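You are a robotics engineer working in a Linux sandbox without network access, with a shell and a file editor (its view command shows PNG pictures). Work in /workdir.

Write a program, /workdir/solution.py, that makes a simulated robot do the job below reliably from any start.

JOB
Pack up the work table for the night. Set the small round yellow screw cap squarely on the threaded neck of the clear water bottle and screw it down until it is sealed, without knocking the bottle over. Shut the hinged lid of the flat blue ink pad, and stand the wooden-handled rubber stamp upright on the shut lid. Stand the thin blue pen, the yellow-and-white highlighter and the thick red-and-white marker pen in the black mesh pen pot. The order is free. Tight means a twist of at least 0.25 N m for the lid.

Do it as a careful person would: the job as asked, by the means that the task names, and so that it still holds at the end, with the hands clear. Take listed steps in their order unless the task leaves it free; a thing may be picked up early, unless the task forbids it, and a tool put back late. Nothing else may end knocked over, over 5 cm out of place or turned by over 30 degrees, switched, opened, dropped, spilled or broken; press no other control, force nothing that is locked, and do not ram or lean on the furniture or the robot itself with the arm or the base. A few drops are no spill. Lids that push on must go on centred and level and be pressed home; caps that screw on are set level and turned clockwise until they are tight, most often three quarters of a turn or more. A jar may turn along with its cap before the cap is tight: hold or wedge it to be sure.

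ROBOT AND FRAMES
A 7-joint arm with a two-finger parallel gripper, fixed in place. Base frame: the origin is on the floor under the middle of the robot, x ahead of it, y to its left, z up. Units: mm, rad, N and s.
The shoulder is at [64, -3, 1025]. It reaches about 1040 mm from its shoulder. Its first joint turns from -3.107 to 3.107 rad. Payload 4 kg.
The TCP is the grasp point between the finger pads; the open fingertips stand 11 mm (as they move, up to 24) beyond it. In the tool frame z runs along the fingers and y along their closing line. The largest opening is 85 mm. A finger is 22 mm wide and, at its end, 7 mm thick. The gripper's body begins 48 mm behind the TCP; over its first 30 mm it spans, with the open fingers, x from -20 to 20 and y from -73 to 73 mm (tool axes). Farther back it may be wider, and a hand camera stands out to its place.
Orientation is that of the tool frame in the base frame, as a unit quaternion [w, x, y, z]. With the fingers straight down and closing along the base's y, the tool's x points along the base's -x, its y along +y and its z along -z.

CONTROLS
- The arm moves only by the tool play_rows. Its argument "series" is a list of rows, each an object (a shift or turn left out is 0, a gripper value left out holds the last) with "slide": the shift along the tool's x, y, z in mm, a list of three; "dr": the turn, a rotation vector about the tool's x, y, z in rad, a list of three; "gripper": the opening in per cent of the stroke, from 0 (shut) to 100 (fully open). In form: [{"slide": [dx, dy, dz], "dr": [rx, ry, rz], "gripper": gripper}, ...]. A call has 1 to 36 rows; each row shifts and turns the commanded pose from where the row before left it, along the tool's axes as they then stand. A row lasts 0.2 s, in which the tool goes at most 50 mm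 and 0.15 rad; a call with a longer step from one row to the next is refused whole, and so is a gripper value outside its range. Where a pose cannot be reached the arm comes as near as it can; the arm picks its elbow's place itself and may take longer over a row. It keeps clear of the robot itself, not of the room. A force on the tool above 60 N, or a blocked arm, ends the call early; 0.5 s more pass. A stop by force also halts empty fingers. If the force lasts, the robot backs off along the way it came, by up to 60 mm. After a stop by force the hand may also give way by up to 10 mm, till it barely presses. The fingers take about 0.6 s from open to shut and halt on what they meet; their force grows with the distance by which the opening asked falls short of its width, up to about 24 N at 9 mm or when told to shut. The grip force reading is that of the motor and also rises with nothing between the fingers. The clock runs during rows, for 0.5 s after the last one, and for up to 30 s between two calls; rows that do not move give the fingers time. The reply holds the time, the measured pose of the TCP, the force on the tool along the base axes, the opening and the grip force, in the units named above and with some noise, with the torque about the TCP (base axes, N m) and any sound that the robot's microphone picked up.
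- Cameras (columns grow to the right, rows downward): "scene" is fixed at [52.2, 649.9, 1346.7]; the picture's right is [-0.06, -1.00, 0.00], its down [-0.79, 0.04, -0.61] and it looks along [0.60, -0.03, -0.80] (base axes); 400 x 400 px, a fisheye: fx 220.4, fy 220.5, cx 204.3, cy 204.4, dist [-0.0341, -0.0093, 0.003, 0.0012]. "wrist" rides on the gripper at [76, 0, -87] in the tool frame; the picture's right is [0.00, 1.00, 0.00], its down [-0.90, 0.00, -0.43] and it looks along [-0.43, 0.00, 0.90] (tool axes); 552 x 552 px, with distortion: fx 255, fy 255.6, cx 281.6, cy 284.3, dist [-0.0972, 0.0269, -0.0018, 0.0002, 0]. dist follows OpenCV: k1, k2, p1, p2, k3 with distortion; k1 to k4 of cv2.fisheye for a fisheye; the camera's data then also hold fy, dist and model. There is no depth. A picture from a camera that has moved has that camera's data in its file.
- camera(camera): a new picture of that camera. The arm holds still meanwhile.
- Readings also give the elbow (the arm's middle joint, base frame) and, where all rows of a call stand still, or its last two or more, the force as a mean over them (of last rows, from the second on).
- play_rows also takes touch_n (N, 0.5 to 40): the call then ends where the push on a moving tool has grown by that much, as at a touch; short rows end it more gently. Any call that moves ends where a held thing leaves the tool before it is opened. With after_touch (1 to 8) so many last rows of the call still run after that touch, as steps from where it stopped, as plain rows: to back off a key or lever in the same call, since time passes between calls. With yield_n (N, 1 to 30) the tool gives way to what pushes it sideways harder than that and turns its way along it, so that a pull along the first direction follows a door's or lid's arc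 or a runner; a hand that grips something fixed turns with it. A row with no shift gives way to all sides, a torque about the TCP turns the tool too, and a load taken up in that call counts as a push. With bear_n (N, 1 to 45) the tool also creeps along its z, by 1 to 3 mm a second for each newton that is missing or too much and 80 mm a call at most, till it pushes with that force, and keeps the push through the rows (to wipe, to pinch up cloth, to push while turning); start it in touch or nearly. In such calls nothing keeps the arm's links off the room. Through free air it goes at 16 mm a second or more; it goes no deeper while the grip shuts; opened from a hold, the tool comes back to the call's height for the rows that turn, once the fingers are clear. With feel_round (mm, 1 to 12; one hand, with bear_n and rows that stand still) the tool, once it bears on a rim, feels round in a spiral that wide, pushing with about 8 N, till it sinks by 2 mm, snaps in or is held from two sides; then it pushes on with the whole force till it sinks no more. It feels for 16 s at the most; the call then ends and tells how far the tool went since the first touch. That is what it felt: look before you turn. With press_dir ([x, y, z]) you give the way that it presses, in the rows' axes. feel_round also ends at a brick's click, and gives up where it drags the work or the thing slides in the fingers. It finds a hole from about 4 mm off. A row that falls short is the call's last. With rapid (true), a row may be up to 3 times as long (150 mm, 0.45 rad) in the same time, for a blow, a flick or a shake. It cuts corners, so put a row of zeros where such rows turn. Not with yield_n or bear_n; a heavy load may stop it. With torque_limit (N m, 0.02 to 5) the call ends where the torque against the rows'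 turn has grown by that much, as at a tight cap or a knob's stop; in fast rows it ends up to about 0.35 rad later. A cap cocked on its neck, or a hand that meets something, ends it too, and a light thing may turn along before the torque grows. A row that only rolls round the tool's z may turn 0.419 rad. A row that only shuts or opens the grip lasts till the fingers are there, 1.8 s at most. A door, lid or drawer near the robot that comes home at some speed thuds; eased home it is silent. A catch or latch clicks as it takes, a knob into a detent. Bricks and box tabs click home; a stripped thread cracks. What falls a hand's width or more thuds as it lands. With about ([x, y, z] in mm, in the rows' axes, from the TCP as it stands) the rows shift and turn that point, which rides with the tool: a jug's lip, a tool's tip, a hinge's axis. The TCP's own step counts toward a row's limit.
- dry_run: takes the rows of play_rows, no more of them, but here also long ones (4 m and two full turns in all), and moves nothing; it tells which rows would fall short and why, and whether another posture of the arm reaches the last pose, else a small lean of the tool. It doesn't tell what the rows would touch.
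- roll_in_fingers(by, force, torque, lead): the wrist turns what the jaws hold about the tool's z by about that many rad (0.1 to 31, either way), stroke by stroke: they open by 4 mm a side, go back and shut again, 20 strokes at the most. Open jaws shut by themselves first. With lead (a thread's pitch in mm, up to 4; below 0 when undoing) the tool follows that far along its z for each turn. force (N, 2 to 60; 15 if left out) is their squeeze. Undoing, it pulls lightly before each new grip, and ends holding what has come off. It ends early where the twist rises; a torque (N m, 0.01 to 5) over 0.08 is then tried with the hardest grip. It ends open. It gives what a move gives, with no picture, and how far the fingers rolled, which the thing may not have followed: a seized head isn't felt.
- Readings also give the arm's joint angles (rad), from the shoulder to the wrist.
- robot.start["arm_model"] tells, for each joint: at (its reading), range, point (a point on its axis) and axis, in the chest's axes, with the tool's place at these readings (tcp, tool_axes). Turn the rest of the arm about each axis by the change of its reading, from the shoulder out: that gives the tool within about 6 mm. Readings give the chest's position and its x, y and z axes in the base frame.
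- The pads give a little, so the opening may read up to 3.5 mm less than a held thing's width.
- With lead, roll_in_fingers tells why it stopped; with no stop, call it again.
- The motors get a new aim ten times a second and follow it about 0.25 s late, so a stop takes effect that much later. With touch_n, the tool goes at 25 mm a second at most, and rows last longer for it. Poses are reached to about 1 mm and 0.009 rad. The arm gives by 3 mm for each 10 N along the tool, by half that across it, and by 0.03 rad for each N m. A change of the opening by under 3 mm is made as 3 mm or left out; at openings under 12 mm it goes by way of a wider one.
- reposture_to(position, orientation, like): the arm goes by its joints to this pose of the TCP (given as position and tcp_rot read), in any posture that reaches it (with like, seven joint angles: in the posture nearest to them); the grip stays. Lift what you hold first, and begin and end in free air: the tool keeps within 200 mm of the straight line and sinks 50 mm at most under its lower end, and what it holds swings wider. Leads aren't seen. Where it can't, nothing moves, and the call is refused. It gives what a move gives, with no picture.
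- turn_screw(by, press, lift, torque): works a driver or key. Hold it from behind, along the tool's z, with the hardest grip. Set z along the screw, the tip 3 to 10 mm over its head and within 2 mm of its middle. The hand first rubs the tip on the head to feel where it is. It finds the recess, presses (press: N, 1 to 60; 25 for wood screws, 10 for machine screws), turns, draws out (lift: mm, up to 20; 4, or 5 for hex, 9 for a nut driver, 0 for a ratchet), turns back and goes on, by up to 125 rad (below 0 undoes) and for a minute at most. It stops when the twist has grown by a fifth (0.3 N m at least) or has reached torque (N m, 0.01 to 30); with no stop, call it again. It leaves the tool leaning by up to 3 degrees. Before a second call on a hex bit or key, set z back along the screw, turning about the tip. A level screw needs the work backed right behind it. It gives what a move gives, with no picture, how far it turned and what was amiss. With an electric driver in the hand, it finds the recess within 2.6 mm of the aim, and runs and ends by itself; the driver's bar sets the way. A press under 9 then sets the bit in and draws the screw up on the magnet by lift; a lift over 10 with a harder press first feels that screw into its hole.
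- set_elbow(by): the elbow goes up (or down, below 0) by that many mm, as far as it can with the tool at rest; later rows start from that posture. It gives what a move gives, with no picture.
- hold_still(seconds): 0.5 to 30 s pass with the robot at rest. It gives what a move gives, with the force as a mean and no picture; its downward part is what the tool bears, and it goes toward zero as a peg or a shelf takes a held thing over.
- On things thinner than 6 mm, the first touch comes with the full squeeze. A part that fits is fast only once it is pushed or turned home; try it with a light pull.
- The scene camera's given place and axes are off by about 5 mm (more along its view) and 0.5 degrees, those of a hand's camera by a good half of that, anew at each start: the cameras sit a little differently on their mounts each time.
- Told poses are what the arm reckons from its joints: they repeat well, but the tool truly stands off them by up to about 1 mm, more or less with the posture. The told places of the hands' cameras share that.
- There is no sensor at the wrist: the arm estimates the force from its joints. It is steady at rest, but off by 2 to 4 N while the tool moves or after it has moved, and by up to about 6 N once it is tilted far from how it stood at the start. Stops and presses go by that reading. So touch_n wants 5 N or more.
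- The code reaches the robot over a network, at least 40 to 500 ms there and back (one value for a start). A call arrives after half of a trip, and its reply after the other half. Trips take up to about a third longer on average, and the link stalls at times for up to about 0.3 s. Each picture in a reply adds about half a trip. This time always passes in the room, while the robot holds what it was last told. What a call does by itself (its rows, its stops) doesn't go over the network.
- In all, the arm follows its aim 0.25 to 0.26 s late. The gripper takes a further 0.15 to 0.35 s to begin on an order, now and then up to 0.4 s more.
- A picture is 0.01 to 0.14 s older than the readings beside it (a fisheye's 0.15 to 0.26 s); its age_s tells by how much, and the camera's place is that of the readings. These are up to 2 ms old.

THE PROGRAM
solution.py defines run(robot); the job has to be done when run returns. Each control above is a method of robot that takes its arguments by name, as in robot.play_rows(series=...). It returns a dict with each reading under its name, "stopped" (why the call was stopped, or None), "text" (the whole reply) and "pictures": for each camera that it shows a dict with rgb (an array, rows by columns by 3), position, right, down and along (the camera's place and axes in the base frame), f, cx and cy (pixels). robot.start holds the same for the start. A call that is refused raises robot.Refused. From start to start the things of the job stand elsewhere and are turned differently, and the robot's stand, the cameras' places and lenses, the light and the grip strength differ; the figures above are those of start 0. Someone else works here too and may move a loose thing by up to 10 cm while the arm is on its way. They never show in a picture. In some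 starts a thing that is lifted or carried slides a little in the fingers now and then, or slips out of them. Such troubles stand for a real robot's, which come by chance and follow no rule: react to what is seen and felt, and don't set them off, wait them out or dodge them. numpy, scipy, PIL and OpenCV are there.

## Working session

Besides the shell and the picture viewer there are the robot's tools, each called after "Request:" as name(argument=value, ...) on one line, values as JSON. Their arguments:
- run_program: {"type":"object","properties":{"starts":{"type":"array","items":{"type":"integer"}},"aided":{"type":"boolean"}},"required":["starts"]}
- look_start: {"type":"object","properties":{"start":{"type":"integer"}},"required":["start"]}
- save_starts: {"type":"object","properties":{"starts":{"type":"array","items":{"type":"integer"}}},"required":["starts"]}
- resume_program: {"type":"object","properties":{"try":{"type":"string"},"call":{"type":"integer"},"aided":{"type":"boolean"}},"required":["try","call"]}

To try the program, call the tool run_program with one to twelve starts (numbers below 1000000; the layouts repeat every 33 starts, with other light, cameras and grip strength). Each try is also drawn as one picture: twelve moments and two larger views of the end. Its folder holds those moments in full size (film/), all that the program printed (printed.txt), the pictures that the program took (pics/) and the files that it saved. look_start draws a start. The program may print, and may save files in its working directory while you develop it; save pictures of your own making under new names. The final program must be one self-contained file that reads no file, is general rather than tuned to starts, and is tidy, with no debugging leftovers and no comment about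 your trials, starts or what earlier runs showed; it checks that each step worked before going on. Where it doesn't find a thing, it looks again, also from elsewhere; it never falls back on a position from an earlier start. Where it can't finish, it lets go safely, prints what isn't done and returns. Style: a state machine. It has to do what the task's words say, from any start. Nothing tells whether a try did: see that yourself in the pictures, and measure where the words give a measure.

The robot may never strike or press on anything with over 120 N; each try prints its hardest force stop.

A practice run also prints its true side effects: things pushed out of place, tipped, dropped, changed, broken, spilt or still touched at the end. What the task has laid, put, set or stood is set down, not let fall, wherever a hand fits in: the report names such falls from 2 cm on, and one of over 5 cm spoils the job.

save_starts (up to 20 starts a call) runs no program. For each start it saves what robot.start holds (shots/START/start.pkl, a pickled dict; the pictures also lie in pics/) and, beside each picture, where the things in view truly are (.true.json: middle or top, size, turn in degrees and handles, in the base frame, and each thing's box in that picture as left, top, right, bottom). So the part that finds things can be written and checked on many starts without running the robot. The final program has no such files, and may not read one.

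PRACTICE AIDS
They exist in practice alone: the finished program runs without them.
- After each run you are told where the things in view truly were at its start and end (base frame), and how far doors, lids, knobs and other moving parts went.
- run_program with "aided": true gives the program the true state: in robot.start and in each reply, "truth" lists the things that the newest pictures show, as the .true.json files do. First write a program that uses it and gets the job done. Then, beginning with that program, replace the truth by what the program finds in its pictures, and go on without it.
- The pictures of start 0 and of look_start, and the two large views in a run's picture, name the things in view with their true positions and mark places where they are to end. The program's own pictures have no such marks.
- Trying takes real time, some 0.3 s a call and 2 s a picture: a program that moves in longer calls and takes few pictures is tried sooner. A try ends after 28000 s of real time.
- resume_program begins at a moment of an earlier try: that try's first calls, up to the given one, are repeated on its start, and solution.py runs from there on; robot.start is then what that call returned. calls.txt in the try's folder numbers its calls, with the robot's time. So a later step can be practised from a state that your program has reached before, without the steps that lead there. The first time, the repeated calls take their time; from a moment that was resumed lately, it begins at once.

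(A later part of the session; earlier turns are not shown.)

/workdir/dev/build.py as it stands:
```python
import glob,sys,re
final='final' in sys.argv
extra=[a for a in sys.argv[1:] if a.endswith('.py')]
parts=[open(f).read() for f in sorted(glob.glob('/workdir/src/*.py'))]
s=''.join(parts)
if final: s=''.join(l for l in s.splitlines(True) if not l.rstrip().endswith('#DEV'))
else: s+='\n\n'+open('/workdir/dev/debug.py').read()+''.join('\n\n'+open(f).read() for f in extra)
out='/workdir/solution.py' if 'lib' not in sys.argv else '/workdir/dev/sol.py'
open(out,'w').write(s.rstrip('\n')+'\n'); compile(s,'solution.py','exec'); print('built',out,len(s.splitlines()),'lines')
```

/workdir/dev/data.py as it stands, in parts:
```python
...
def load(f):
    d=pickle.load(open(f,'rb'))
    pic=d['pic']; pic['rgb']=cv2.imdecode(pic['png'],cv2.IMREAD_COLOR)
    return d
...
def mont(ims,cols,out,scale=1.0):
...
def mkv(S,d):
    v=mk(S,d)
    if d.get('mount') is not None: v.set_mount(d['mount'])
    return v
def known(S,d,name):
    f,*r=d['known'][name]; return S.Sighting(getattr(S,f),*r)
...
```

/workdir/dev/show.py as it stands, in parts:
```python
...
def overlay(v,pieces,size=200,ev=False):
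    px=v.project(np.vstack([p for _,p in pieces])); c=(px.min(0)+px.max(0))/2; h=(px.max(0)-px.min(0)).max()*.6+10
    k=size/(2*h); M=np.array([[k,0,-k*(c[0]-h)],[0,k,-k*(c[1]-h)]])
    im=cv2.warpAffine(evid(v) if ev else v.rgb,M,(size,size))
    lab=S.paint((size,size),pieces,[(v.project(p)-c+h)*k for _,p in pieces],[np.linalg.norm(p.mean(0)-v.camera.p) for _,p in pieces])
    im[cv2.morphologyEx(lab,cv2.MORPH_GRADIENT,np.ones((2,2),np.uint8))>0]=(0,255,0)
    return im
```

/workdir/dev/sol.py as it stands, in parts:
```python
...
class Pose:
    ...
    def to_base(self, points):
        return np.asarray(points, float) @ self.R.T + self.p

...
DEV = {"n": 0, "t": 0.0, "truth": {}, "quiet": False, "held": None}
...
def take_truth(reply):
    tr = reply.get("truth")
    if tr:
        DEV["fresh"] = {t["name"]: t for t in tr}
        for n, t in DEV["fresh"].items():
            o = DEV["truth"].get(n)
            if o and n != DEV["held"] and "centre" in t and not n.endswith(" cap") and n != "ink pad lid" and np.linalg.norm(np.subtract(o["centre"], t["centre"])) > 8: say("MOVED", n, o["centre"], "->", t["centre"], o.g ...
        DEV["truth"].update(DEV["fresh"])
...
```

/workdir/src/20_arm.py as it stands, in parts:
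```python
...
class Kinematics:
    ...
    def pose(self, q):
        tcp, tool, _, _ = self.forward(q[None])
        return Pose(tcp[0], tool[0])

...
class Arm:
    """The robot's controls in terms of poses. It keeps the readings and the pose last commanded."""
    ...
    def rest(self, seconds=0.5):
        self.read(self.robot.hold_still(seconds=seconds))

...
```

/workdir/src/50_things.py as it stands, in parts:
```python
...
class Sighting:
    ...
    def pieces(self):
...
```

Request:
run_program(starts=[0,12,26,5], aided=true)

```text
start 0: the program ran to its end; ended at 348 s after 208 calls; force stops 0; side effects: highlighter/cap is still touched; picture: runs/037_start0/film.png
truly, at the start (base frame, mm): water bottle middle [493.0, 371.0, 886.0], turned -116.0 degrees; ink pad lid middle [422.0, 533.0, 822.0], turned to 110.0 degrees (shut 0.0, open 180.0); rubber stamp middle [625.0, 166.0, 817.0], turned 84.0 degrees; ink pad middle [466.0, 503.0, 786.0], turned 56.0 degrees; pen middle [316.0, -127.0, 785.0], turned -84.0 degrees; pen pot middle [725.0, 264.0, 829.0], turned -51.0 degrees; highlighter middle [490.0, -47.0, 788.0], turned 0.0 degrees; marker pen middle [391.0, -101.0, 789.0], turned 0.0 degrees; lid middle [460.0, 250.0, 786.0], turned -90.0 degrees
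truly, at the end (base frame, mm): water bottle middle [496.0, 370.0, 886.0], turned 74.0 degrees; ink pad lid middle [467.0, 504.0, 794.0], turned to -0.0 degrees (shut 0.0, open 180.0); rubber stamp middle [467.0, 504.0, 833.0], turned 84.0 degrees; ink pad middle [467.0, 504.0, 786.0], turned 56.0 degrees; pen middle [316.0, -127.0, 785.0], turned -84.0 degrees; pen pot middle [725.0, 264.0, 829.0], turned -51.0 degrees; highlighter middle [741.0, 277.0, 864.0], turned 37.0 degrees; marker pen middle [719.0, 248.0, 843.0], turned 36.0 degrees; highlighter cap middle [741.0, 277.0, 911.0], turned 37.0 degrees; marker pen cap middle [718.0, 248.0, 896.0], turned 36.0 degrees; sponge middle [875.0, 285.0, 796.0]; poetry book cover middle [680.0, 466.0, 811.0], turned to -0.0 degrees (shut 0.0, open 180.0); pencil middle [865.0, 110.0, 784.0], turned -81.0 degrees; book middle [680.0, 462.0, 795.0], turned -90.0 degrees; paste tub lid middle [915.0, 420.0, 826.0], turned -90.0 degrees; lid middle [496.0, 370.0, 990.0], turned 79.0 degrees
truly, parts that move: ink pad lid turns from 0 (shut) to 180 (open) degrees: 110 at the start, -0 to 110 on the way, -0 at the end; poetry book cover turns from 0 (shut) to 180 (open) degrees: -0 at the start, -0 to -0 on the way, -0 at the end; spray bottle trigger turns from 0 (shut) to 20 (open) degrees: -0 at the start, -0 to -0 on the way, -0 at the end; desk fan vanes turns from 0 (shut) to 180 (open) degrees: -0 at the start, -0 to -0 on the way, -0 at the end; left table drawer slides from 0 (shut) to 330 (open) mm: 0 at the start, 0 to 0 on the way, 0 at the end; middle table drawer slides from 0 (shut) to 330 (open) mm: 0 at the start, 0 to 0 on the way, 0 at the end; kitchen scale tare button slides from 0 (shut) to 2 (open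) mm: -0 at the start, -0 to -0 on the way, -0 at the end
Trouble with standing the highlighter in the pot: it did not touch down where it should.

start 12: the program ran to its end; ended at 378 s after 245 calls; force stops 0; side effects: none; picture: runs/037_start12/film.png
truly, at the start (base frame, mm): water bottle middle [784.0, 201.0, 886.0], turned -150.0 degrees; ink pad lid middle [469.0, 429.0, 822.0], turned to 110.0 degrees (shut 0.0, open 180.0); rubber stamp middle [650.0, 206.0, 817.0], turned 128.0 degrees; ink pad middle [520.0, 444.0, 786.0], turned 106.0 degrees; pen middle [474.0, 6.0, 785.0], turned 110.0 degrees; pen pot middle [714.0, 88.0, 829.0], turned 19.0 degrees; highlighter middle [590.0, -97.0, 788.0], turned 0.0 degrees; marker pen middle [491.0, -151.0, 789.0], turned 0.0 degrees; marker pen cap middle [492.0, -99.0, 789.0], turned 0.0 degrees; highlighter cap middle [591.0, -50.0, 788.0], turned 0.0 degrees
truly, at the end (base frame, mm): water bottle middle [779.0, 200.0, 886.0], turned 36.0 degrees; ink pad lid middle [521.0, 445.0, 794.0], turned to -0.0 degrees (shut 0.0, open 180.0); rubber stamp middle [523.0, 445.0, 833.0], turned 167.0 degrees; ink pad middle [521.0, 445.0, 786.0], turned 106.0 degrees; pen middle [474.0, 6.0, 785.0], turned 110.0 degrees; pen pot middle [714.0, 88.0, 829.0], turned 19.0 degrees; highlighter middle [590.0, -97.0, 788.0], turned 0.0 degrees; marker pen middle [491.0, -151.0, 789.0], turned 0.0 degrees; lid middle [779.0, 200.0, 990.0], turned -92.0 degrees; poetry book cover middle [780.0, 416.0, 811.0], turned to -0.0 degrees (shut 0.0, open 180.0); book middle [780.0, 412.0, 795.0], turned -90.0 degrees; left table drawer middle [598.0, 495.0, 657.0], slid to 0.0 (shut 0.0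, open 330.0); highlighter cap middle [591.0, -50.0, 788.0], turned 0.0 degrees; marker pen cap middle [492.0, -99.0, 789.0], turned 0.0 degrees
truly, parts that move: ink pad lid turns from 0 (shut) to 180 (open) degrees: 110 at the start, -0 to 110 on the way, -0 at the end; poetry book cover turns from 0 (shut) to 180 (open) degrees: -0 at the start, -0 to -0 on the way, -0 at the end; left table drawer slides from 0 (shut) to 330 (open) mm: 0 at the start, 0 to 0 on the way, 0 at the end; middle table drawer slides from 0 (shut) to 330 (open) mm: 0 at the start, 0 to 0 on the way, 0 at the end; desk fan vanes turns from 0 (shut) to 180 (open) degrees: -0 at the start, -0 to -0 on the way, -0 at the end
Trouble with standing the stamp on the pad: the stamp does not stand on the lid.

start 26: the program ran to its end; ended at 483 s after 246 calls; force stops 0; side effects: blue pen is still touched; picture: runs/037_start26/film.png
truly, at the start (base frame, mm): water bottle middle [645.0, 97.0, 886.0], turned -8.0 degrees; ink pad lid middle [497.0, 373.0, 822.0], turned to 110.0 degrees (shut 0.0, open 180.0); rubber stamp middle [573.0, 227.0, 817.0], turned -61.0 degrees; ink pad middle [462.0, 414.0, 786.0], turned -139.0 degrees; pen middle [452.0, 12.0, 785.0], turned 10.0 degrees; pen pot middle [802.0, 88.0, 829.0], turned 172.0 degrees; highlighter middle [540.0, -97.0, 788.0], turned 0.0 degrees; marker pen middle [441.0, -151.0, 789.0], turned 0.0 degrees
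truly, at the end (base frame, mm): water bottle middle [645.0, 100.0, 886.0], turned -177.0 degrees; ink pad lid middle [496.0, 453.0, 794.0], turned to -0.0 degrees (shut 0.0, open 180.0); rubber stamp middle [494.0, 452.0, 833.0], turned -61.0 degrees; ink pad middle [496.0, 453.0, 786.0], turned -152.0 degrees; pen middle [797.0, 99.0, 976.0], turned 131.0 degrees; pen pot middle [802.0, 88.0, 829.0], turned 172.0 degrees; highlighter middle [798.0, 97.0, 851.0], turned -38.0 degrees; marker pen middle [796.0, 76.0, 843.0], turned 37.0 degrees; marker pen cap middle [796.0, 76.0, 896.0], turned 37.0 degrees; lid middle [645.0, 100.0, 990.0], turned -64.0 degrees; spray bottle trigger middle [917.0, -66.0, 1005.0], turned to -0.0 degrees (shut 0.0, open 20.0); pencil middle [915.0, 60.0, 784.0], turned -81.0 degrees; sponge middle [925.0, 235.0, 796.0]; desk fan vanes middle [1073.0, 100.0, 1045.0], turned to -0.0 degrees (shut 0.0, open 180.0); spray bottle middle [930.0, -100.0, 915.0], turned -70.0 degrees; desk fan speed dial middle [1045.0, 100.0, 827.0], turned to 0.0 degrees (shut 0.0, open 120.0)
truly, parts that move: ink pad lid turns from 0 (shut) to 180 (open) degrees: 110 at the start, -0 to 110.1 on the way, -0 at the end; poetry book cover turns from 0 (shut) to 180 (open) degrees: -0 at the start, -0 to -0 on the way, -0 at the end; spray bottle trigger turns from 0 (shut) to 20 (open) degrees: -0 at the start, -0 to -0 on the way, -0 at the end; left table drawer slides from 0 (shut) to 330 (open) mm: 0 at the start, 0 to 0 on the way, 0 at the end; middle table drawer slides from 0 (shut) to 330 (open) mm: 0 at the start, 0 to 0 on the way, 0 at the end; desk fan vanes turns from 0 (shut) to 180 (open) degrees: -0 at the start, -0 to -0 on the way,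 -0 at the end; kitchen scale tare button slides from 0 (shut) to 2 (open) mm: -0 at the start, -0 to -0 on the way, -0 at the end; desk fan speed dial turns from 0 (shut) to 120 (open) degrees: 0 at the start, 0 to 0 on the way, 0 at the end
Trouble with standing the thin pen in the pot: it did not touch down where it should.

start 5: the program ran to its end; ended at 262 s after 152 calls; force stops 0; side effects: none; picture: runs/037_start5/film.png
truly, at the start (base frame, mm): water bottle middle [562.0, 220.0, 886.0], turned 162.0 degrees; ink pad lid middle [312.0, 444.0, 822.0], turned to 110.0 degrees (shut 0.0, open 180.0); rubber stamp middle [496.0, 520.0, 817.0], turned 13.0 degrees; ink pad middle [364.0, 432.0, 786.0], turned 77.0 degrees; pen middle [363.0, 211.0, 785.0], turned 77.0 degrees; pen pot middle [711.0, 316.0, 829.0], turned -37.0 degrees; highlighter middle [491.0, 3.0, 788.0], turned 0.0 degrees; marker pen middle [391.0, -51.0, 789.0], turned 0.0 degrees
truly, at the end (base frame, mm): water bottle middle [555.0, 221.0, 886.0], turned -7.0 degrees; ink pad lid middle [364.0, 432.0, 794.0], turned to -0.0 degrees (shut 0.0, open 180.0); rubber stamp middle [364.0, 432.0, 833.0], turned 33.0 degrees; ink pad middle [364.0, 432.0, 786.0], turned 77.0 degrees; pen middle [363.0, 211.0, 785.0], turned 77.0 degrees; pen pot middle [711.0, 316.0, 829.0], turned -37.0 degrees; highlighter middle [491.0, 3.0, 788.0], turned 0.0 degrees; marker pen middle [391.0, -51.0, 789.0], turned 0.0 degrees; highlighter cap middle [491.0, 50.0, 788.0], turned 0.0 degrees; marker pen cap middle [392.0, 1.0, 789.0], turned 0.0 degrees; poetry book cover middle [680.0, 516.0, 811.0], turned to -0.0 degrees (shut 0.0, open 180.0); book middle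 [680.0, 512.0, 795.0], turned -90.0 degrees
truly, parts that move: ink pad lid turns from 0 (shut) to 180 (open) degrees: 110 at the start, -0 to 110 on the way, -0 at the end; poetry book cover turns from 0 (shut) to 180 (open) degrees: -0 at the start, -0 to -0 on the way, -0 at the end; desk fan vanes turns from 0 (shut) to 180 (open) degrees: -0 at the start, -0 to -0 on the way, -0 at the end; spray bottle trigger turns from 0 (shut) to 20 (open) degrees: -0 at the start, -0 to -0 on the way, -0 at the end; kitchen scale tare button slides from 0 (shut) to 2 (open) mm: -0 at the start, -0 to -0 on the way, -0 at the end
Trouble with standing the stamp on the pad: the stamp does not stand on the lid.
```

```bash
cd /workdir/runs && for s in 0 26; do echo "--- $s"; sed -n '/== shut_lid/,$p' 037_start$s/log.txt | grep -v "\] go\|== choose\|== finish\|palm \|find CAPPED" | cut -c1-200; done;  for s in 12 5; do echo "--- $s"; grep "twist\|cap set" 037_start$s/log.txt | cut -c1-100;  sed -n '/== pick stamp/,$p' 037_start$s/log.txt | grep -v "\] go\|== choose\|== finish" | cut -c1-200; done
```

```text
--- 0
[30] == shut_lid ink pad
[48] find PAD 0.86/0.00 [466.,501.8] 55   err 0.0,-1.2 v7 
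[59] SOUND heard: click ['heard']
[62] lid pressed [-1.8,-2.9,16.6] 13.29 True
[65] find SHUT_PAD 0.96/0.00 [466.1,502.8] 56   err -0.9,-1.2 v8 
[65] == pick cap
[74] find CAP 0.97/0.00 [459.5,248.5]    err -0.5,-1.5,1.8 tilt 0 v9 
[80] came down True -1.34 [-0.5,1.,1.3]
[83] grip 31.70 [0.85,0.64,-0.31]
[92] grip 31.20 [-0.73,0.88,1.78]
[92] held CAP 0.99 bias [-0.44,-1.12,0.03] change [0.,0.,0.] px 1.9 true [-0.12,0.48,-0.53] v10
[95] == set_cap cap
[100] held CAP 0.77 bias [-0.44,-1.12,0.03] change [-2.19,4.61,-0.04] px 1.8 true [0.2,-0.34,-0.53] v11
[100] find BOTTLE 0.47/0.00 [492.1,371.8]    err -0.9,0.8 v11 
[103] held CAP 0.79 bias [-0.44,-1.12,0.03] change [-1.29,3.38,-0.06] px 1.8 true [0.41,-0.05,-0.33] v12
[108] held CAP 0.93 bias [-0.44,-1.12,0.03] change [-0.84,1.3,-0.05] px 0.8 true [-0.25,0.01,-0.03] v13
[113] held CAP 0.90 bias [-0.44,-1.12,0.03] change [-0.24,-0.82,-0.04] px 1.4 true [0.04,0.42,-0.03] v14
[113] pinpoint [493.,370.5,0.8,1.7] 0.13 [0.44, 0.39, 0.6] [493.0, 371.0, 886.0] axis [0.,-0.,-1.]
[118] cap set True [-0.11,0.32,5.7] [-0.3,0.2,0.] rel 274 bottle [493.0, 371.0] yaw -116 tilt 0 cap [493.0, 371.0, 999.0] tilt 0 []
[124] cap set True [0.29,-1.48,6.1] [-0.3,-0.5,2.] rel 275 bottle [493.0, 371.0] yaw -116 tilt 0 cap [494.0, 369.0, 1000.0] tilt 0 []
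[130] cap set True [0.99,-0.68,5.9] [0.4,0.9,2.] rel 274 bottle [493.0, 371.0] yaw -116 tilt 0 cap [494.0, 370.0, 999.0] tilt 0 []
[137] cap set True [0.99,1.22,-0.4] [1.2,0.3,1.4] rel 274 bottle [494.0, 371.0] yaw -116 tilt 0 cap [494.0, 371.0, 993.0] tilt 0 []
[137] == screw_cap cap
[149] stroke 3.80 [0.3,0.2,204.1] [0.7,-0.4,5.] rel 62 bottle [494.0, 371.0] yaw -118 tilt 0 cap [494.0, 372.0, 991.0] tilt 0 []
[152] == tighten_cap cap
[168] pinpoint [493.7,369.6,0.6,1.5] 0.10 [0.93, 0.84, 0.96] [494.0, 370.0, 886.0] axis [0.,-0.,-1.]
[196] twist 0.30 6 [494.5,369.1,997.] rel 5 bottle [494.0, 370.0] yaw -174 tilt 0 cap [494.0, 370.0, 990.0] tilt 0 []
[224] twist 0.33 12 [496.3,369.2,997.] rel 5 bottle [496.0, 370.0] yaw 74 tilt 0 cap [496.0, 370.0, 990.0] tilt 0 []
[224] == pick stamp
[230] find STAMP 0.95/0.00 [623.6,164.2]    err -1.4,-1.8,-0.0 tilt 0 v21 
[236] came down False -0.07 [-0.3,1.,1.]
[239] grip 29.10 [-0.3,0.93,0.94]
[239] held STAMP 0.81 bias [-0.06,3.47,0.03] change [0.,0.,0.] px 3.4 true [2.3,0.64,-1.03] v22
[241] == set_stamp stamp
[248] held STAMP 0.78 bias [-0.06,3.47,0.03] change [0.09,0.17,0.] px 0.3 true [2.77,-0.39,-0.83] v23
[248] find SHUT_PAD 0.95/0.00 [466.5,502.4] 56   err -0.5,-1.6 v23 
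[254] lowered True [-0.21,0.28,-0.2] [1.2,1.4,1.1]
[265] find SHUT_PAD 0.66/0.00 [466.2,503.] 56   err -0.8,-1.0 v25 
[265] find STAMP 0.92/0.00 [467.2,503.2]  z15.5 p0.00  err 0.2,-0.8,-0.5 tilt 0 v25 
[265] == pick marker pen
[273] find MARKER 0.89/0.00 [390.3,-92.6] 269   err -0.9,0.9,-0.0 tilt 90 v26 
[279] came down True 0.26 [-0.8,1.4,-0.3]
[283] grip 17.30 [-0.46,0.94,-1.02]
[283] held MARKER 0.88 bias [-0.76,2.14,-0.01] change [0.,0.,0.] px 1.2 true [0.74,-0.57,0.61] v27
[286] == stand_pen marker pen
[290] held MARKER 0.89 bias [-0.76,2.14,-0.01] change [-1.65,0.03,0.01] px 3.2 true [0.01,-0.21,0.33] v28
[290] find POT 0.82/0.00 [726.6,264.2]    err 1.6,0.2 v28 
[301] lowered True [-0.12,-0.97,-4.13] [0.3,-1.9,4.6]
[316] find POT 0.65/0.00 [725.1,262.9]    err 0.1,-1.1 v30 
[316] in pot {'marker pen': 1122, 'highlighter': 0, 'thin pen': 0} 21
[316] == pick highlighter
[323] MOVED index card [705.0, -295.0, 780.0] -> [605.0, -300.0, 780.0] -93.00 -85.00 0
[323] find HIGHLIGHTER 0.91/0.00 [490.1,-39.3] 269   err 0.0,0.9,0.7 tilt 90 v31 
[325] MOVED index card [605.0, -300.0, 780.0] -> [705.0, -295.0, 780.0] -85.00 -93.00 0
[329] came down True -0.31 [0.1,2.7,-0.5]
[332] grip 16.30 [0.11,1.74,-1.43]
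[332] held HIGHLIGHTER 0.88 bias [0.08,0.21,-0.01] change [0.,0.,0.] px 0.5 true [1.09,-0.47,-0.12] v32
[334] MOVED index card [705.0, -295.0, 780.0] -> [605.0, -300.0, 780.0] -93.00 -85.00 0
[334] == stand_pen highlighter
[339] held HIGHLIGHTER 0.77 bias [0.08,0.21,-0.01] change [-1.51,-0.89,0.02] px 3.7 true [1.09,0.17,0.13] v33
[339] find POT 0.64/0.00 [726.3,264.8]    err 1.3,0.8 v33 
[348] lowered True [0.8,1.8,22.6] [-0.3,-0.9,2.9]
[348] TROUBLE it did not touch down where it should
--- 26
[31] == shut_lid ink pad
[48] find PAD 0.91/0.00 [461.9,413.7] 220   err -0.1,-0.3 v7 
[60] MOVED ink pad [465.0, 417.0, 786.0] -> [496.0, 452.0, 786.0] -140.00 -152.00 0
[65] SOUND heard: click ['heard']
[65] lid pressed [-3.9,-1.9,16.4] 13.29 True
[69] find SHUT_PAD 0.90/0.00 [495.5,452.9] 28   err -0.5,-0.1 v8 
[69] == pick cap
[75] find CAP 0.99/0.00 [509.6,199.2]    err -0.4,-0.8,2.1 tilt 0 v9 
[81] came down True -1.73 [-0.2,1.8,1.2]
[84] grip 31.60 [-1.53,0.12,1.11]
[94] grip 31.20 [0.35,1.38,0.98]
[94] held CAP 0.96 bias [0.34,-0.09,-0.01] change [0.,0.,0.] px 0.5 true [0.55,0.23,-0.63] v10
[98] == set_cap cap
[104] held CAP 0.92 bias [0.34,-0.09,-0.01] change [-0.89,-0.41,0.] px 2.1 true [0.31,0.45,-0.02] v11
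[104] find BOTTLE 0.55/0.00 [643.6,96.6]    err -1.4,-0.4 v11 
[106] held CAP 0.92 bias [0.34,-0.09,-0.01] change [-0.7,-0.6,0.01] px 2.0 true [0.18,0.28,-0.12] v12
[112] held CAP 0.89 bias [0.34,-0.09,-0.01] change [0.66,-1.63,-0.05] px 1.3 true [-0.18,-0.22,0.47] v13
[118] held CAP 0.90 bias [0.34,-0.09,-0.01] change [0.28,-2.71,-0.1] px 3.3 true [-0.54,0.5,0.28] v14
[118] pinpoint [645.,97.2,1.4,1.5] 0.24 [0.54, 0.67, 0.7] [645.0, 97.0, 886.0] axis [0.01,0.,-1.]
[126] cap set True [0.08,-0.4,-0.7] [-1.2,1.2,1.3] rel 24 bottle [646.0, 97.0] yaw -8 tilt 0 cap [646.0, 97.0, 993.0] tilt 0 []
[126] == screw_cap cap
[139] stroke 3.80 [0.2,-0.1,203.9] [-0.2,-0.5,4.2] rel 169 bottle [646.0, 97.0] yaw -8 tilt 0 cap [646.0, 97.0, 991.0] tilt 0 []
[144] == tighten_cap cap
[162] pinpoint [645.8,97.4,1.1,1.5] 0.04 [0.94, 0.96, 0.97] [646.0, 97.0, 886.0] axis [0.,0.,-1.]
[194] twist 0.33 6 [644.8,97.8,996.9] rel 120 bottle [645.0, 97.0] yaw -72 tilt 0 cap [645.0, 97.0, 990.0] tilt 0 []
[226] twist 0.45 12 [645.1,100.2,996.9] rel 113 bottle [645.0, 100.0] yaw -177 tilt 0 cap [645.0, 100.0, 990.0] tilt 0 []
[226] == pick stamp
[233] find STAMP 0.97/0.00 [574.7,227.9]    err 1.7,0.9,-0.1 tilt 0 v21 
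[241] came down False 0.73 [0.1,1.3,1.3]
[245] grip 28.90 [0.11,0.99,1.02]
[245] held STAMP 0.81 bias [0.49,0.75,0.01] change [0.,0.,0.] px 1.6 true [0.72,0.21,-1.13] v22
[248] == set_stamp stamp
[251] held STAMP 0.82 bias [0.49,0.75,0.01] change [0.62,-1.21,0.02] px 0.8 true [0.44,0.2,-1.13] v23
[251] find SHUT_PAD 0.87/0.00 [497.6,453.8] 28   err 1.6,0.8 v23 
[260] lowered True [0.57,-0.59,0.] [-0.6,0.1,1.]
[270] find SHUT_PAD 0.57/0.00 [496.4,452.7] 28   err 0.4,-0.3 v25 
[270] find STAMP 0.91/0.00 [495.2,452.4]  z15.5 p0.00  err 1.2,0.4,-0.6 tilt 0 v25 
[270] == pick marker pen
[281] MOVED index card [755.0, -345.0, 780.0] -> [655.0, -350.0, 780.0] -93.00 -85.00 0
[283] MOVED index card [655.0, -350.0, 780.0] -> [755.0, -345.0, 780.0] -85.00 -93.00 0
[283] find MARKER 0.89/0.00 [440.6,-141.] 269   err -0.6,2.5,-0.1 tilt 90 v26 
[290] came down True 0.16 [0.9,0.,3.]
[292] grip 17.20 [0.96,0.29,2.13]
[292] held MARKER 0.91 bias [-0.58,2.99,0.] change [0.,0.,0.] px 2.1 true [2.24,-0.77,1.1] v27
[297] == stand_pen marker pen
[298] MOVED index card [755.0, -345.0, 780.0] -> [655.0, -350.0, 780.0] -93.00 -85.00 0
[301] refused [0.08,0.36,-0.05,1.59,-2.25,-0.63,0.54] [-0.01,0.51,-0.01,1.03,-1.38,0.57,-0.83] [839.8,165.6,1381.7]
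[301] refused [0.08,0.36,-0.05,1.59,-2.25,-0.63,0.54] [0.22,0.16,-0.1,1.54,-1.8,0.03,-0.19] [708.7,218.3,1365.1]
[301] refused [0.08,0.36,-0.05,1.59,-2.25,-0.63,0.54] [0.08,0.51,0.33,1.05,-1.65,0.6,-0.75] [863.3,73.6,1389.9]
[301] refused [0.08,0.36,-0.05,1.59,-2.25,-0.63,0.54] [0.1,0.1,0.47,1.53,-1.68,0.7,-0.66] [692.1,-15.1,1429.6]
[301] refused [0.08,0.36,-0.05,1.59,-2.25,-0.63,0.54] [-0.04,0.48,-0.24,1.32,-1.57,-0.01,-0.29] [849.5,110.6,1262.3]
[301] refused [0.08,0.36,-0.05,1.59,-2.25,-0.63,0.54] [-0.22,0.16,-0.31,1.35,-1.51,0.03,-0.4] [742.4,46.1,1481.6]
[324] held MARKER 0.87 bias [-0.58,2.99,0.] change [-2.45,1.56,-0.01] px 3.8 true [1.45,0.46,1.24] v28
[324] find POT 0.78/0.00 [803.8,90.1]    err 1.8,2.1 v28 
[338] lowered True [0.2,0.01,-2.13] [0.1,0.4,-0.1]
[365] find POT 0.63/0.00 [802.4,87.1]    err 0.4,-0.9 v30 
[365] in pot {'marker pen': 1191, 'highlighter': 0, 'thin pen': 0} 18
[365] == pick highlighter
[371] MOVED index card [655.0, -350.0, 780.0] -> [755.0, -345.0, 780.0] -85.00 -93.00 0
[371] find HIGHLIGHTER 0.91/0.00 [541.2,-89.7] 269   err 1.1,0.5,0.5 tilt 90 v31 
[378] came down True 0.09 [-1.3,1.3,1.4]
[381] grip 15.60 [0.56,0.8,0.61]
[381] held HIGHLIGHTER 0.89 bias [-0.07,0.68,0.] change [0.,0.,0.] px 0.5 true [-0.74,-0.38,0.33] v32
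[385] == stand_pen highlighter
[392] held HIGHLIGHTER 0.73 bias [-0.07,0.68,0.] change [-1.84,0.42,0.09] px 5.4 true [-0.96,-0.21,2.71] v33
[392] find POT 0.70/0.00 [803.4,87.6]    err 1.4,-0.4 v33 
[405] lowered True [-0.7,1.23,-2.96] [1.4,-0.8,2.9]
[424] find POT 0.62/0.00 [802.6,87.2]    err 0.6,-0.8 v35 
[424] in pot {'marker pen': 1154, 'highlighter': 869, 'thin pen': 0} 36
[424] == pick thin pen
[442] MOVED index card [755.0, -345.0, 780.0] -> [655.0, -350.0, 780.0] -93.00 -85.00 0
[442] find THIN_PEN 0.84/0.00 [452.4,14.7] 191   err 0.4,2.7,0.1 tilt 0 v36 
[448] came down True -0.20 [0.4,0.9,2.9]
[454] grip 9.20 [-0.69,1.87,0.21]
[454] held THIN_PEN 0.88 bias [-0.51,1.94,0.03] change [0.,0.,0.] px 1.5 true [0.72,-2.31,0.14] v37
[458] == stand_pen thin pen
[466] refused [-0.18,0.62,-0.39,0.9,-1.96,-0.51,-0.9] [-0.15,0.59,-0.16,0.8,-1.17,0.7,-1.59] [848.3,141.8,1417.1]
[466] refused [-0.18,0.62,-0.39,0.9,-1.96,-0.51,-0.9] [-0.1,0.09,0.13,1.43,-1.09,0.7,-1.7] [679.9,43.7,1380.3]
[466] refused [-0.18,0.62,-0.39,0.9,-1.96,-0.51,-0.9] [-0.29,0.69,-0.58,0.88,-0.86,0.53,-1.66] [867.9,151.2,1349.4]
[466] refused [-0.18,0.62,-0.39,0.9,-1.96,-0.51,-0.9] [-0.21,0.31,-0.46,1.23,-1.54,0.09,-1.28] [782.4,135.9,1463.3]
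[466] refused [-0.18,0.62,-0.39,0.9,-1.96,-0.51,-0.9] [-0.03,0.54,0.15,0.79,-1.52,0.67,-1.47] [845.5,103.2,1497.1]
[466] refused [-0.18,0.62,-0.39,0.9,-1.96,-0.51,-0.9] [-0.17,0.35,0.27,1.15,-1.35,1.01,-1.36] [748.3,11.7,1380.7]
[478] held THIN_PEN 0.76 bias [-0.51,1.94,0.03] change [1.77,3.3,0.04] px 4.5 true [3.53,-1.03,3.3] v38
[478] find POT 0.59/0.00 [804.6,87.3]    err 2.6,-0.7 v38 
[483] lowered True [0.3,-0.4,120.6] [0.9,-0.7,4.2]
[483] TROUBLE it did not touch down where it should
--- 12
[124] cap set True [0.05,-0.35,-1.5] [1.1,0.8,1.3] rel 142 bottle [784.0, 201.0] yaw -149 tilt 1 cap
[175] twist 0.08 3 [783.1,199.8,996.7] rel 51 bottle [782.0, 200.0] yaw -150 tilt 0 cap [782.0, 200.
[199] twist 0.01 6 [783.1,199.6,996.7] rel 1 bottle [782.0, 200.0] yaw -151 tilt 0 cap [782.0, 200.0
[222] twist 0.09 9 [783.1,199.3,996.7] rel 311 bottle [782.0, 200.0] yaw -152 tilt 0 cap [782.0, 200
[247] twist 0.02 12 [783.,198.8,996.7] rel 261 bottle [782.0, 199.0] yaw -153 tilt 0 cap [782.0, 199
[270] twist 0.10 15 [781.9,198.,996.7] rel 238 bottle [781.0, 198.0] yaw 180 tilt 0 cap [781.0, 198.
[295] twist 0.14 18 [781.1,198.9,996.7] rel 235 bottle [780.0, 199.0] yaw 133 tilt 0 cap [780.0, 199
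[320] twist 0.16 21 [780.8,199.1,996.7] rel 232 bottle [780.0, 199.0] yaw 86 tilt 0 cap [780.0, 199.
[343] twist 0.29 24 [779.9,199.6,996.7] rel 232 bottle [779.0, 200.0] yaw 36 tilt 0 cap [779.0, 200.
[343] == pick stamp
[349] find STAMP 0.94/0.00 [650.4,203.7]    err 0.4,-2.3,-0.3 tilt 0 v27 
[356] came down False -0.17 [0.5,0.1,0.1]
[360] grip 28.80 [0.38,0.74,1.07]
[360] held STAMP 0.83 bias [-0.87,4.39,0.02] change [0.,0.,0.] px 3.8 true [1.76,-1.06,-1.34] v28
[363] == set_stamp stamp
[365] held STAMP 0.89 bias [-0.87,4.39,0.02] change [-0.3,-2.91,-0.04] px 3.4 true [1.68,-0.01,-0.93] v29
[365] find SHUT_PAD 0.75/0.00 [523.1,443.3] 106   err 2.1,-1.7 v29 
[370] lowered True [0.05,0.59,-0.5] [0.5,-0.3,1.1]
[378] find SHUT_PAD 0.54/0.00 [522.7,442.9] 106   err 1.7,-2.1 v31 LOW
[378] TROUBLE the stamp does not stand on the lid
--- 5
[131] cap set True [-0.23,0.18,-0.5] [0.1,0.2,0.4] rel 158 bottle [561.0, 221.0] yaw 163 tilt 0 cap 
[194] twist 0.48 6 [556.1,222.,998.] rel 248 bottle [557.0, 222.0] yaw 105 tilt 0 cap [557.0, 222.0,
[226] twist 0.42 12 [553.8,221.5,998.] rel 248 bottle [555.0, 221.0] yaw -7 tilt 0 cap [555.0, 221.0
[226] == pick stamp
[231] find STAMP 0.94/0.00 [496.8,520.1]    err 0.8,0.1,1.0 tilt 0 v21 
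[236] came down False -0.17 [0.9,0.2,-1.2]
[239] grip 29.50 [0.92,0.44,-0.98]
[239] held STAMP 0.85 bias [-1.32,4.23,0.02] change [0.,0.,0.] px 2.9 true [0.77,0.02,-0.03] v22
[242] == set_stamp stamp
[244] held STAMP 0.83 bias [-1.32,4.23,0.02] change [-1.05,4.46,0.02] px 3.4 true [0.55,0.09,1.88] v23
[244] find SHUT_PAD 0.81/0.00 [364.9,433.] 77   err 0.9,1.0 v23 
[253] lowered True [0.22,-0.56,0.6] [0.3,-0.1,0.9]
[262] find SHUT_PAD 0.52/0.00 [364.9,431.9] 77   err 0.9,-0.1 v25 LOW
[262] TROUBLE the stamp does not stand on the lid
```

```bash
cd /workdir && cat dev/data.py dev/show.py && ls runs/037_start26 | head -60
```

```text
import pickle,glob,cv2,numpy as np,os,json
def load(f):
    d=pickle.load(open(f,'rb'))
    pic=d['pic']; pic['rgb']=cv2.imdecode(pic['png'],cv2.IMREAD_COLOR)
    return d
def views(run):
    return [load(f) for f in sorted(glob.glob(run+'/v*.pkl'))]
def mont(ims,cols,out,scale=1.0):
    ims=[cv2.resize(i,None,fx=scale,fy=scale,interpolation=cv2.INTER_AREA if scale<1 else cv2.INTER_CUBIC) if scale!=1 else i for i in ims]
    h=max(i.shape[0] for i in ims); w=max(i.shape[1] for i in ims)
    rows=(len(ims)+cols-1)//cols
    M=np.zeros((rows*h,cols*w,3),np.uint8)
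    for k,i in enumerate(ims):
        if i.ndim==2: i=np.dstack([i]*3)
        M[k//cols*h:k//cols*h+i.shape[0],k%cols*w:k%cols*w+i.shape[1]]=i
    cv2.imwrite(out,M[...,::-1])
def mk(S,d):
    v=S.View(d['pic'],S.Pose(d['p'],d['R']),d['width']); v.d=d; return v
def mkv(S,d):
    v=mk(S,d)
    if d.get('mount') is not None: v.set_mount(d['mount'])
    return v
def known(S,d,name):
    f,*r=d['known'][name]; return S.Sighting(getattr(S,f),*r)
def scene_from(S,d,start):
    class R: pass
    r=R(); r.start=pickle.load(open('shots/%d/start.pkl'%(start%33),'rb')); r.Refused=Exception
    j=S.Job(r); sc=j.scene
    sc.mount=d['mount']; sc.planner.table=d['table']; sc.arm.q=d['q']; sc.arm.pose=sc.arm.aim=S.Pose(d['p'],d['R']); sc.arm.width=d['width']
    names={t.name:t for t in (S.BOTTLE,S.POT,*S.TASKS)}
    sc.known={names[n]:known(S,d,n) for n in d['known']}
    sc.planner.fence=max([820.]+[k.x+145 for k in sc.known.values()])
    return j
import sys; sys.path.insert(0,'dev')
from data import *; import sol as S
PAL=np.array([(255,230,0),(255,0,0),(160,0,120),(0,80,255),(0,0,0),(255,255,255)],float)
def evid(v):
    im=np.full(v.size+(3,),128.)
    for e,c in zip(v.evidence,PAL):
        a=np.clip((e+1)/2,0,1)[...,None]*v.free[...,None]; im=im*(1-a)+a*c
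    return im.astype(np.uint8)
def overlay(v,pieces,size=200,ev=False):
    px=v.project(np.vstack([p for _,p in pieces])); c=(px.min(0)+px.max(0))/2; h=(px.max(0)-px.min(0)).max()*.6+10
    k=size/(2*h); M=np.array([[k,0,-k*(c[0]-h)],[0,k,-k*(c[1]-h)]])
    im=cv2.warpAffine(evid(v) if ev else v.rgb,M,(size,size))
    lab=S.paint((size,size),pieces,[(v.project(p)-c+h)*k for _,p in pieces],[np.linalg.norm(p.mean(0)-v.camera.p) for _,p in pieces])
    im[cv2.morphologyEx(lab,cv2.MORPH_GRADIENT,np.ones((2,2),np.uint8))>0]=(0,255,0)
    return im
calls.txt
film
film.png
log.txt
pics
printed.txt
solution.py
v001_survey.pkl
v002_survey.pkl
v003_survey.pkl
v004_survey.pkl
v005_survey.pkl
v006_survey.pkl
v007_approach.pkl
v008_overlook.pkl
v009_approach.pkl
v010_pick.pkl
v011_approach.pkl
v012_pinpoint.pkl
v013_pinpoint.pkl
v014_pinpoint.pkl
v015_approach.pkl
v016_pinpoint.pkl
v017_pinpoint.pkl
v018_pinpoint.pkl
v019_tighten_cap.pkl
v020_tighten_cap.pkl
v021_approach.pkl
v022_pick.pkl
v023_approach.pkl
v024_overlook.pkl
v025_overlook.pkl
v026_approach.pkl
v027_pick.pkl
v028_approach.pkl
v029_overlook.pkl
v030_overlook.pkl
v031_approach.pkl
v032_pick.pkl
v033_approach.pkl
v034_overlook.pkl
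v035_overlook.pkl
v036_approach.pkl
v037_pick.pkl
v038_approach.pkl
```

View /workdir/runs/037_start26/film.png

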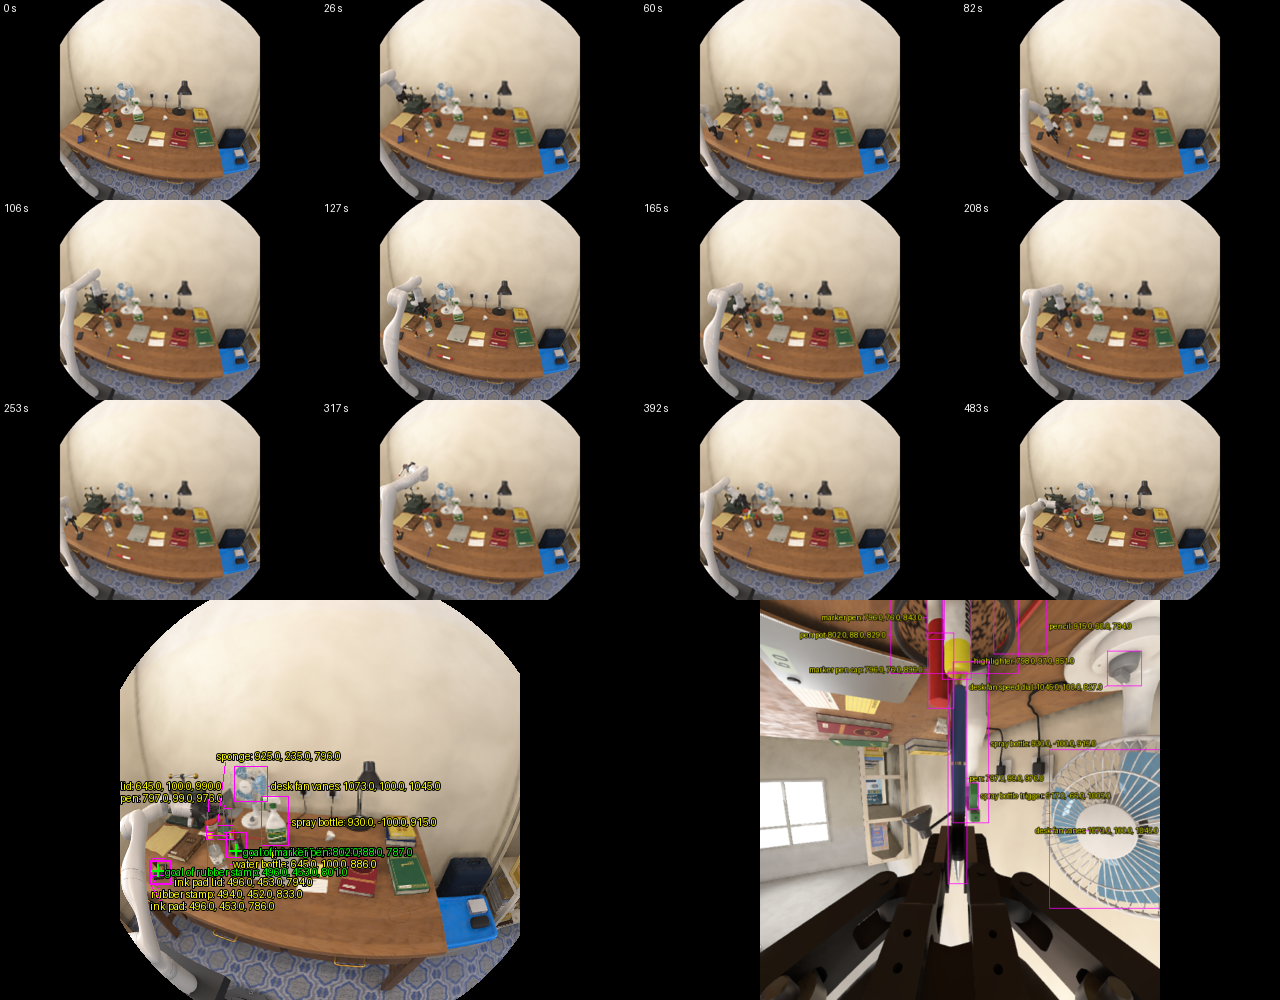

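```bash
cd /workdir && python3 dev/build.py lib && cat > /tmp/t.py <<'EOF'
import sys; sys.path.insert(0,'dev')
from show import *
import glob
ims=[]
for run,ns in (('037_start26',(34,35,38)),('037_start0',(29,30,33))):
    for n in ns:
        d=load(glob.glob('runs/%s/v%03d_*'%(run,n))[0]); v=mkv(S,d); k=known(S,d,'pen pot')
        pcs=k.pieces()+[("red",k.pose.to_base([[0,0,150],[1,0,150],[0,1,150.]]))]
        ims.append(overlay(v,pcs,330))
        print(run,n,{a:(d['truth'][a]['centre'],d['truth'][a].get('tilt')) for a in ('marker pen','highlighter','pen pot') })
mont(ims,3,'/tmp/m.png')
EOF
python3 /tmp/t.py; grep -n "" runs/037_start26/calls.txt | sed -n 14,30p
```

```text
built /workdir/dev/sol.py 1859 lines
037_start26 34 {'marker pen': ([796.0, 76.0, 843.0], 0), 'highlighter': ([798.0, 98.0, 851.0], 180), 'pen pot': ([802.0, 88.0, 829.0], 0)}
037_start26 35 {'marker pen': ([796.0, 76.0, 843.0], 0), 'highlighter': ([798.0, 98.0, 851.0], 180), 'pen pot': ([802.0, 88.0, 829.0], 0)}
037_start26 38 {'marker pen': ([796.0, 76.0, 843.0], 0), 'highlighter': ([798.0, 98.0, 851.0], 180), 'pen pot': ([802.0, 88.0, 829.0], 0)}
037_start0 29 {'marker pen': ([719.0, 248.0, 843.0], 0), 'highlighter': ([490.0, -47.0, 788.0], 90), 'pen pot': ([725.0, 264.0, 829.0], 0)}
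037_start0 30 {'marker pen': ([719.0, 248.0, 843.0], 0), 'highlighter': ([490.0, -47.0, 788.0], 90), 'pen pot': ([725.0, 264.0, 829.0], 0)}
037_start0 33 {'marker pen': ([719.0, 248.0, 843.0], 0), 'highlighter': ([655.0, 281.0, 990.0], 31), 'pen pot': ([725.0, 264.0, 829.0], 0)}
14:14 48.5 s reposture_to
15:15 48.8 s camera
16:16 51.2 s play_rows
17:17 53.8 s play_rows
18:18 59.9 s play_rows
19:19 62.6 s play_rows
20:20 65.0 s play_rows
21:21 66.9 s play_rows
22:22 68.8 s reposture_to
23:23 69.0 s camera
24:24 70.9 s play_rows
25:25 74.6 s reposture_to
26:26 74.8 s camera
27:27 76.5 s play_rows
28:28 78.5 s play_rows
29:29 81.3 s play_rows
30:30 82.3 s play_rows
```

View /tmp/m.png

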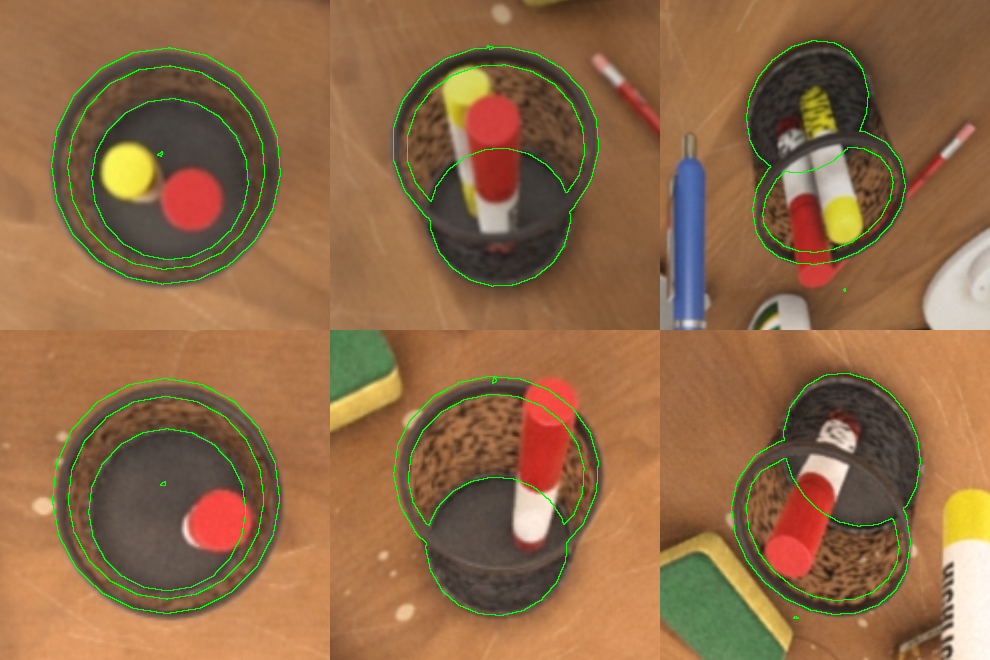

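```bash
cd /workdir && cat > dev/e11.py <<'EOF'
def run(robot):
    arm = Arm(robot)
    def show(r):
        take_truth(r); t = DEV["truth"]
        print(round(r["time_s"],1), t["ink pad"]["centre"], t["ink pad"]["yaw"], {k: v for k, v in t["ink pad lid"].items() if k in ("centre","angle","value","turned_to")}, "tip", arm.pose.to_base((0,0,24)).round(0), arm.pose.R[:,2].round(2), arm.pose.R[:,1].round(2), r["ft_force"])
    for i in range(5):
        show(robot.camera(camera="wrist")); arm.rest(0.5)
    r = robot.camera(camera="wrist"); cv2.imwrite("a.png", r["pictures"]["wrist"]["rgb"][..., ::-1])
EOF
python3 dev/build.py dev/e11.py
```

```text
built /workdir/solution.py 1869 lines
```

Request:
resume_program(try="037_start26", call=17, aided=true)

```text
start 26: the program crashed; ended at 54 s after 1 calls; force stops 0; side effects: none; picture: runs/038_start26/film.png
truly, at the start (base frame, mm): water bottle middle [645.0, 97.0, 886.0], turned -8.0 degrees; ink pad lid middle [497.0, 373.0, 822.0], turned to 110.0 degrees (shut 0.0, open 180.0); rubber stamp middle [573.0, 227.0, 817.0], turned -61.0 degrees; ink pad middle [462.0, 414.0, 786.0], turned -139.0 degrees; pen middle [452.0, 12.0, 785.0], turned 10.0 degrees; pen pot middle [802.0, 88.0, 829.0], turned 172.0 degrees; highlighter middle [540.0, -97.0, 788.0], turned 0.0 degrees; marker pen middle [441.0, -151.0, 789.0], turned 0.0 degrees
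truly, at the end (base frame, mm): water bottle middle [645.0, 97.0, 886.0], turned -8.0 degrees; ink pad lid middle [523.0, 405.0, 822.0], turned to 110.1 degrees (shut 0.0, open 180.0); rubber stamp middle [573.0, 227.0, 817.0], turned -61.0 degrees; ink pad middle [497.0, 452.0, 786.0], turned -151.0 degrees; pen middle [452.0, 12.0, 785.0], turned 10.0 degrees; pen pot middle [802.0, 88.0, 829.0], turned 172.0 degrees; highlighter middle [540.0, -97.0, 788.0], turned 0.0 degrees; marker pen middle [441.0, -151.0, 789.0], turned 0.0 degrees; lid middle [510.0, 200.0, 786.0], turned -90.0 degrees; poetry book cover middle [730.0, 416.0, 811.0], turned to -0.0 degrees (shut 0.0, open 180.0); book middle [730.0, 412.0, 795.0], turned -90.0 degrees; left table drawer middle [548.0, 495.0, 657.0], slid to 0.0 (shut 0.0, open 330.0); dust cloth middle [757.0, 673.0, 781.0], its own corners [[600.0, 819.0, 781.0], [609.0, 537.0, 783.0], [896.0, 536.0, 781.0], [888.0, 819.0, 781.0]], 100% lying open; middle table drawer middle [548.0, -25.0, 657.0], slid to 0.0 (shut 0.0, open 330.0); sponge middle [925.0, 235.0, 796.0]; paste tub lid middle [965.0, 370.0, 826.0], turned -90.0 degrees
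truly, parts that move: ink pad lid turns from 0 (shut) to 180 (open) degrees: 110 at the start, 110 to 110.1 on the way, 110.1 at the end; poetry book cover turns from 0 (shut) to 180 (open) degrees: -0 at the start, -0 to -0 on the way, -0 at the end; left table drawer slides from 0 (shut) to 330 (open) mm: 0 at the start, 0 to 0 on the way, 0 at the end; middle table drawer slides from 0 (shut) to 330 (open) mm: 0 at the start, 0 to 0 on the way, 0 at the end
Traceback (most recent call last):
  File "solution.py", line 1868, in run
    show(robot.camera(camera="wrist")); arm.rest(0.5)
    ~~~~^^^^^^^^^^^^^^^^^^^^^^^^^^^^^^
  File "solution.py", line 1866, in show
    print(round(r["time_s"],1), t["ink pad"]["centre"], t["ink pad"]["yaw"], {k: v for k, v in t["ink pad lid"].items() if k in ("centre","angle","value","turned_to")}, "tip", arm.pose.to_base((0,0,24)).round(0), arm.pose.R[:,2].round(2), arm.pose.R[:,1].round(2), r["ft_force"])
                ~^^^^^^^^^^
KeyError: 'time_s'
```

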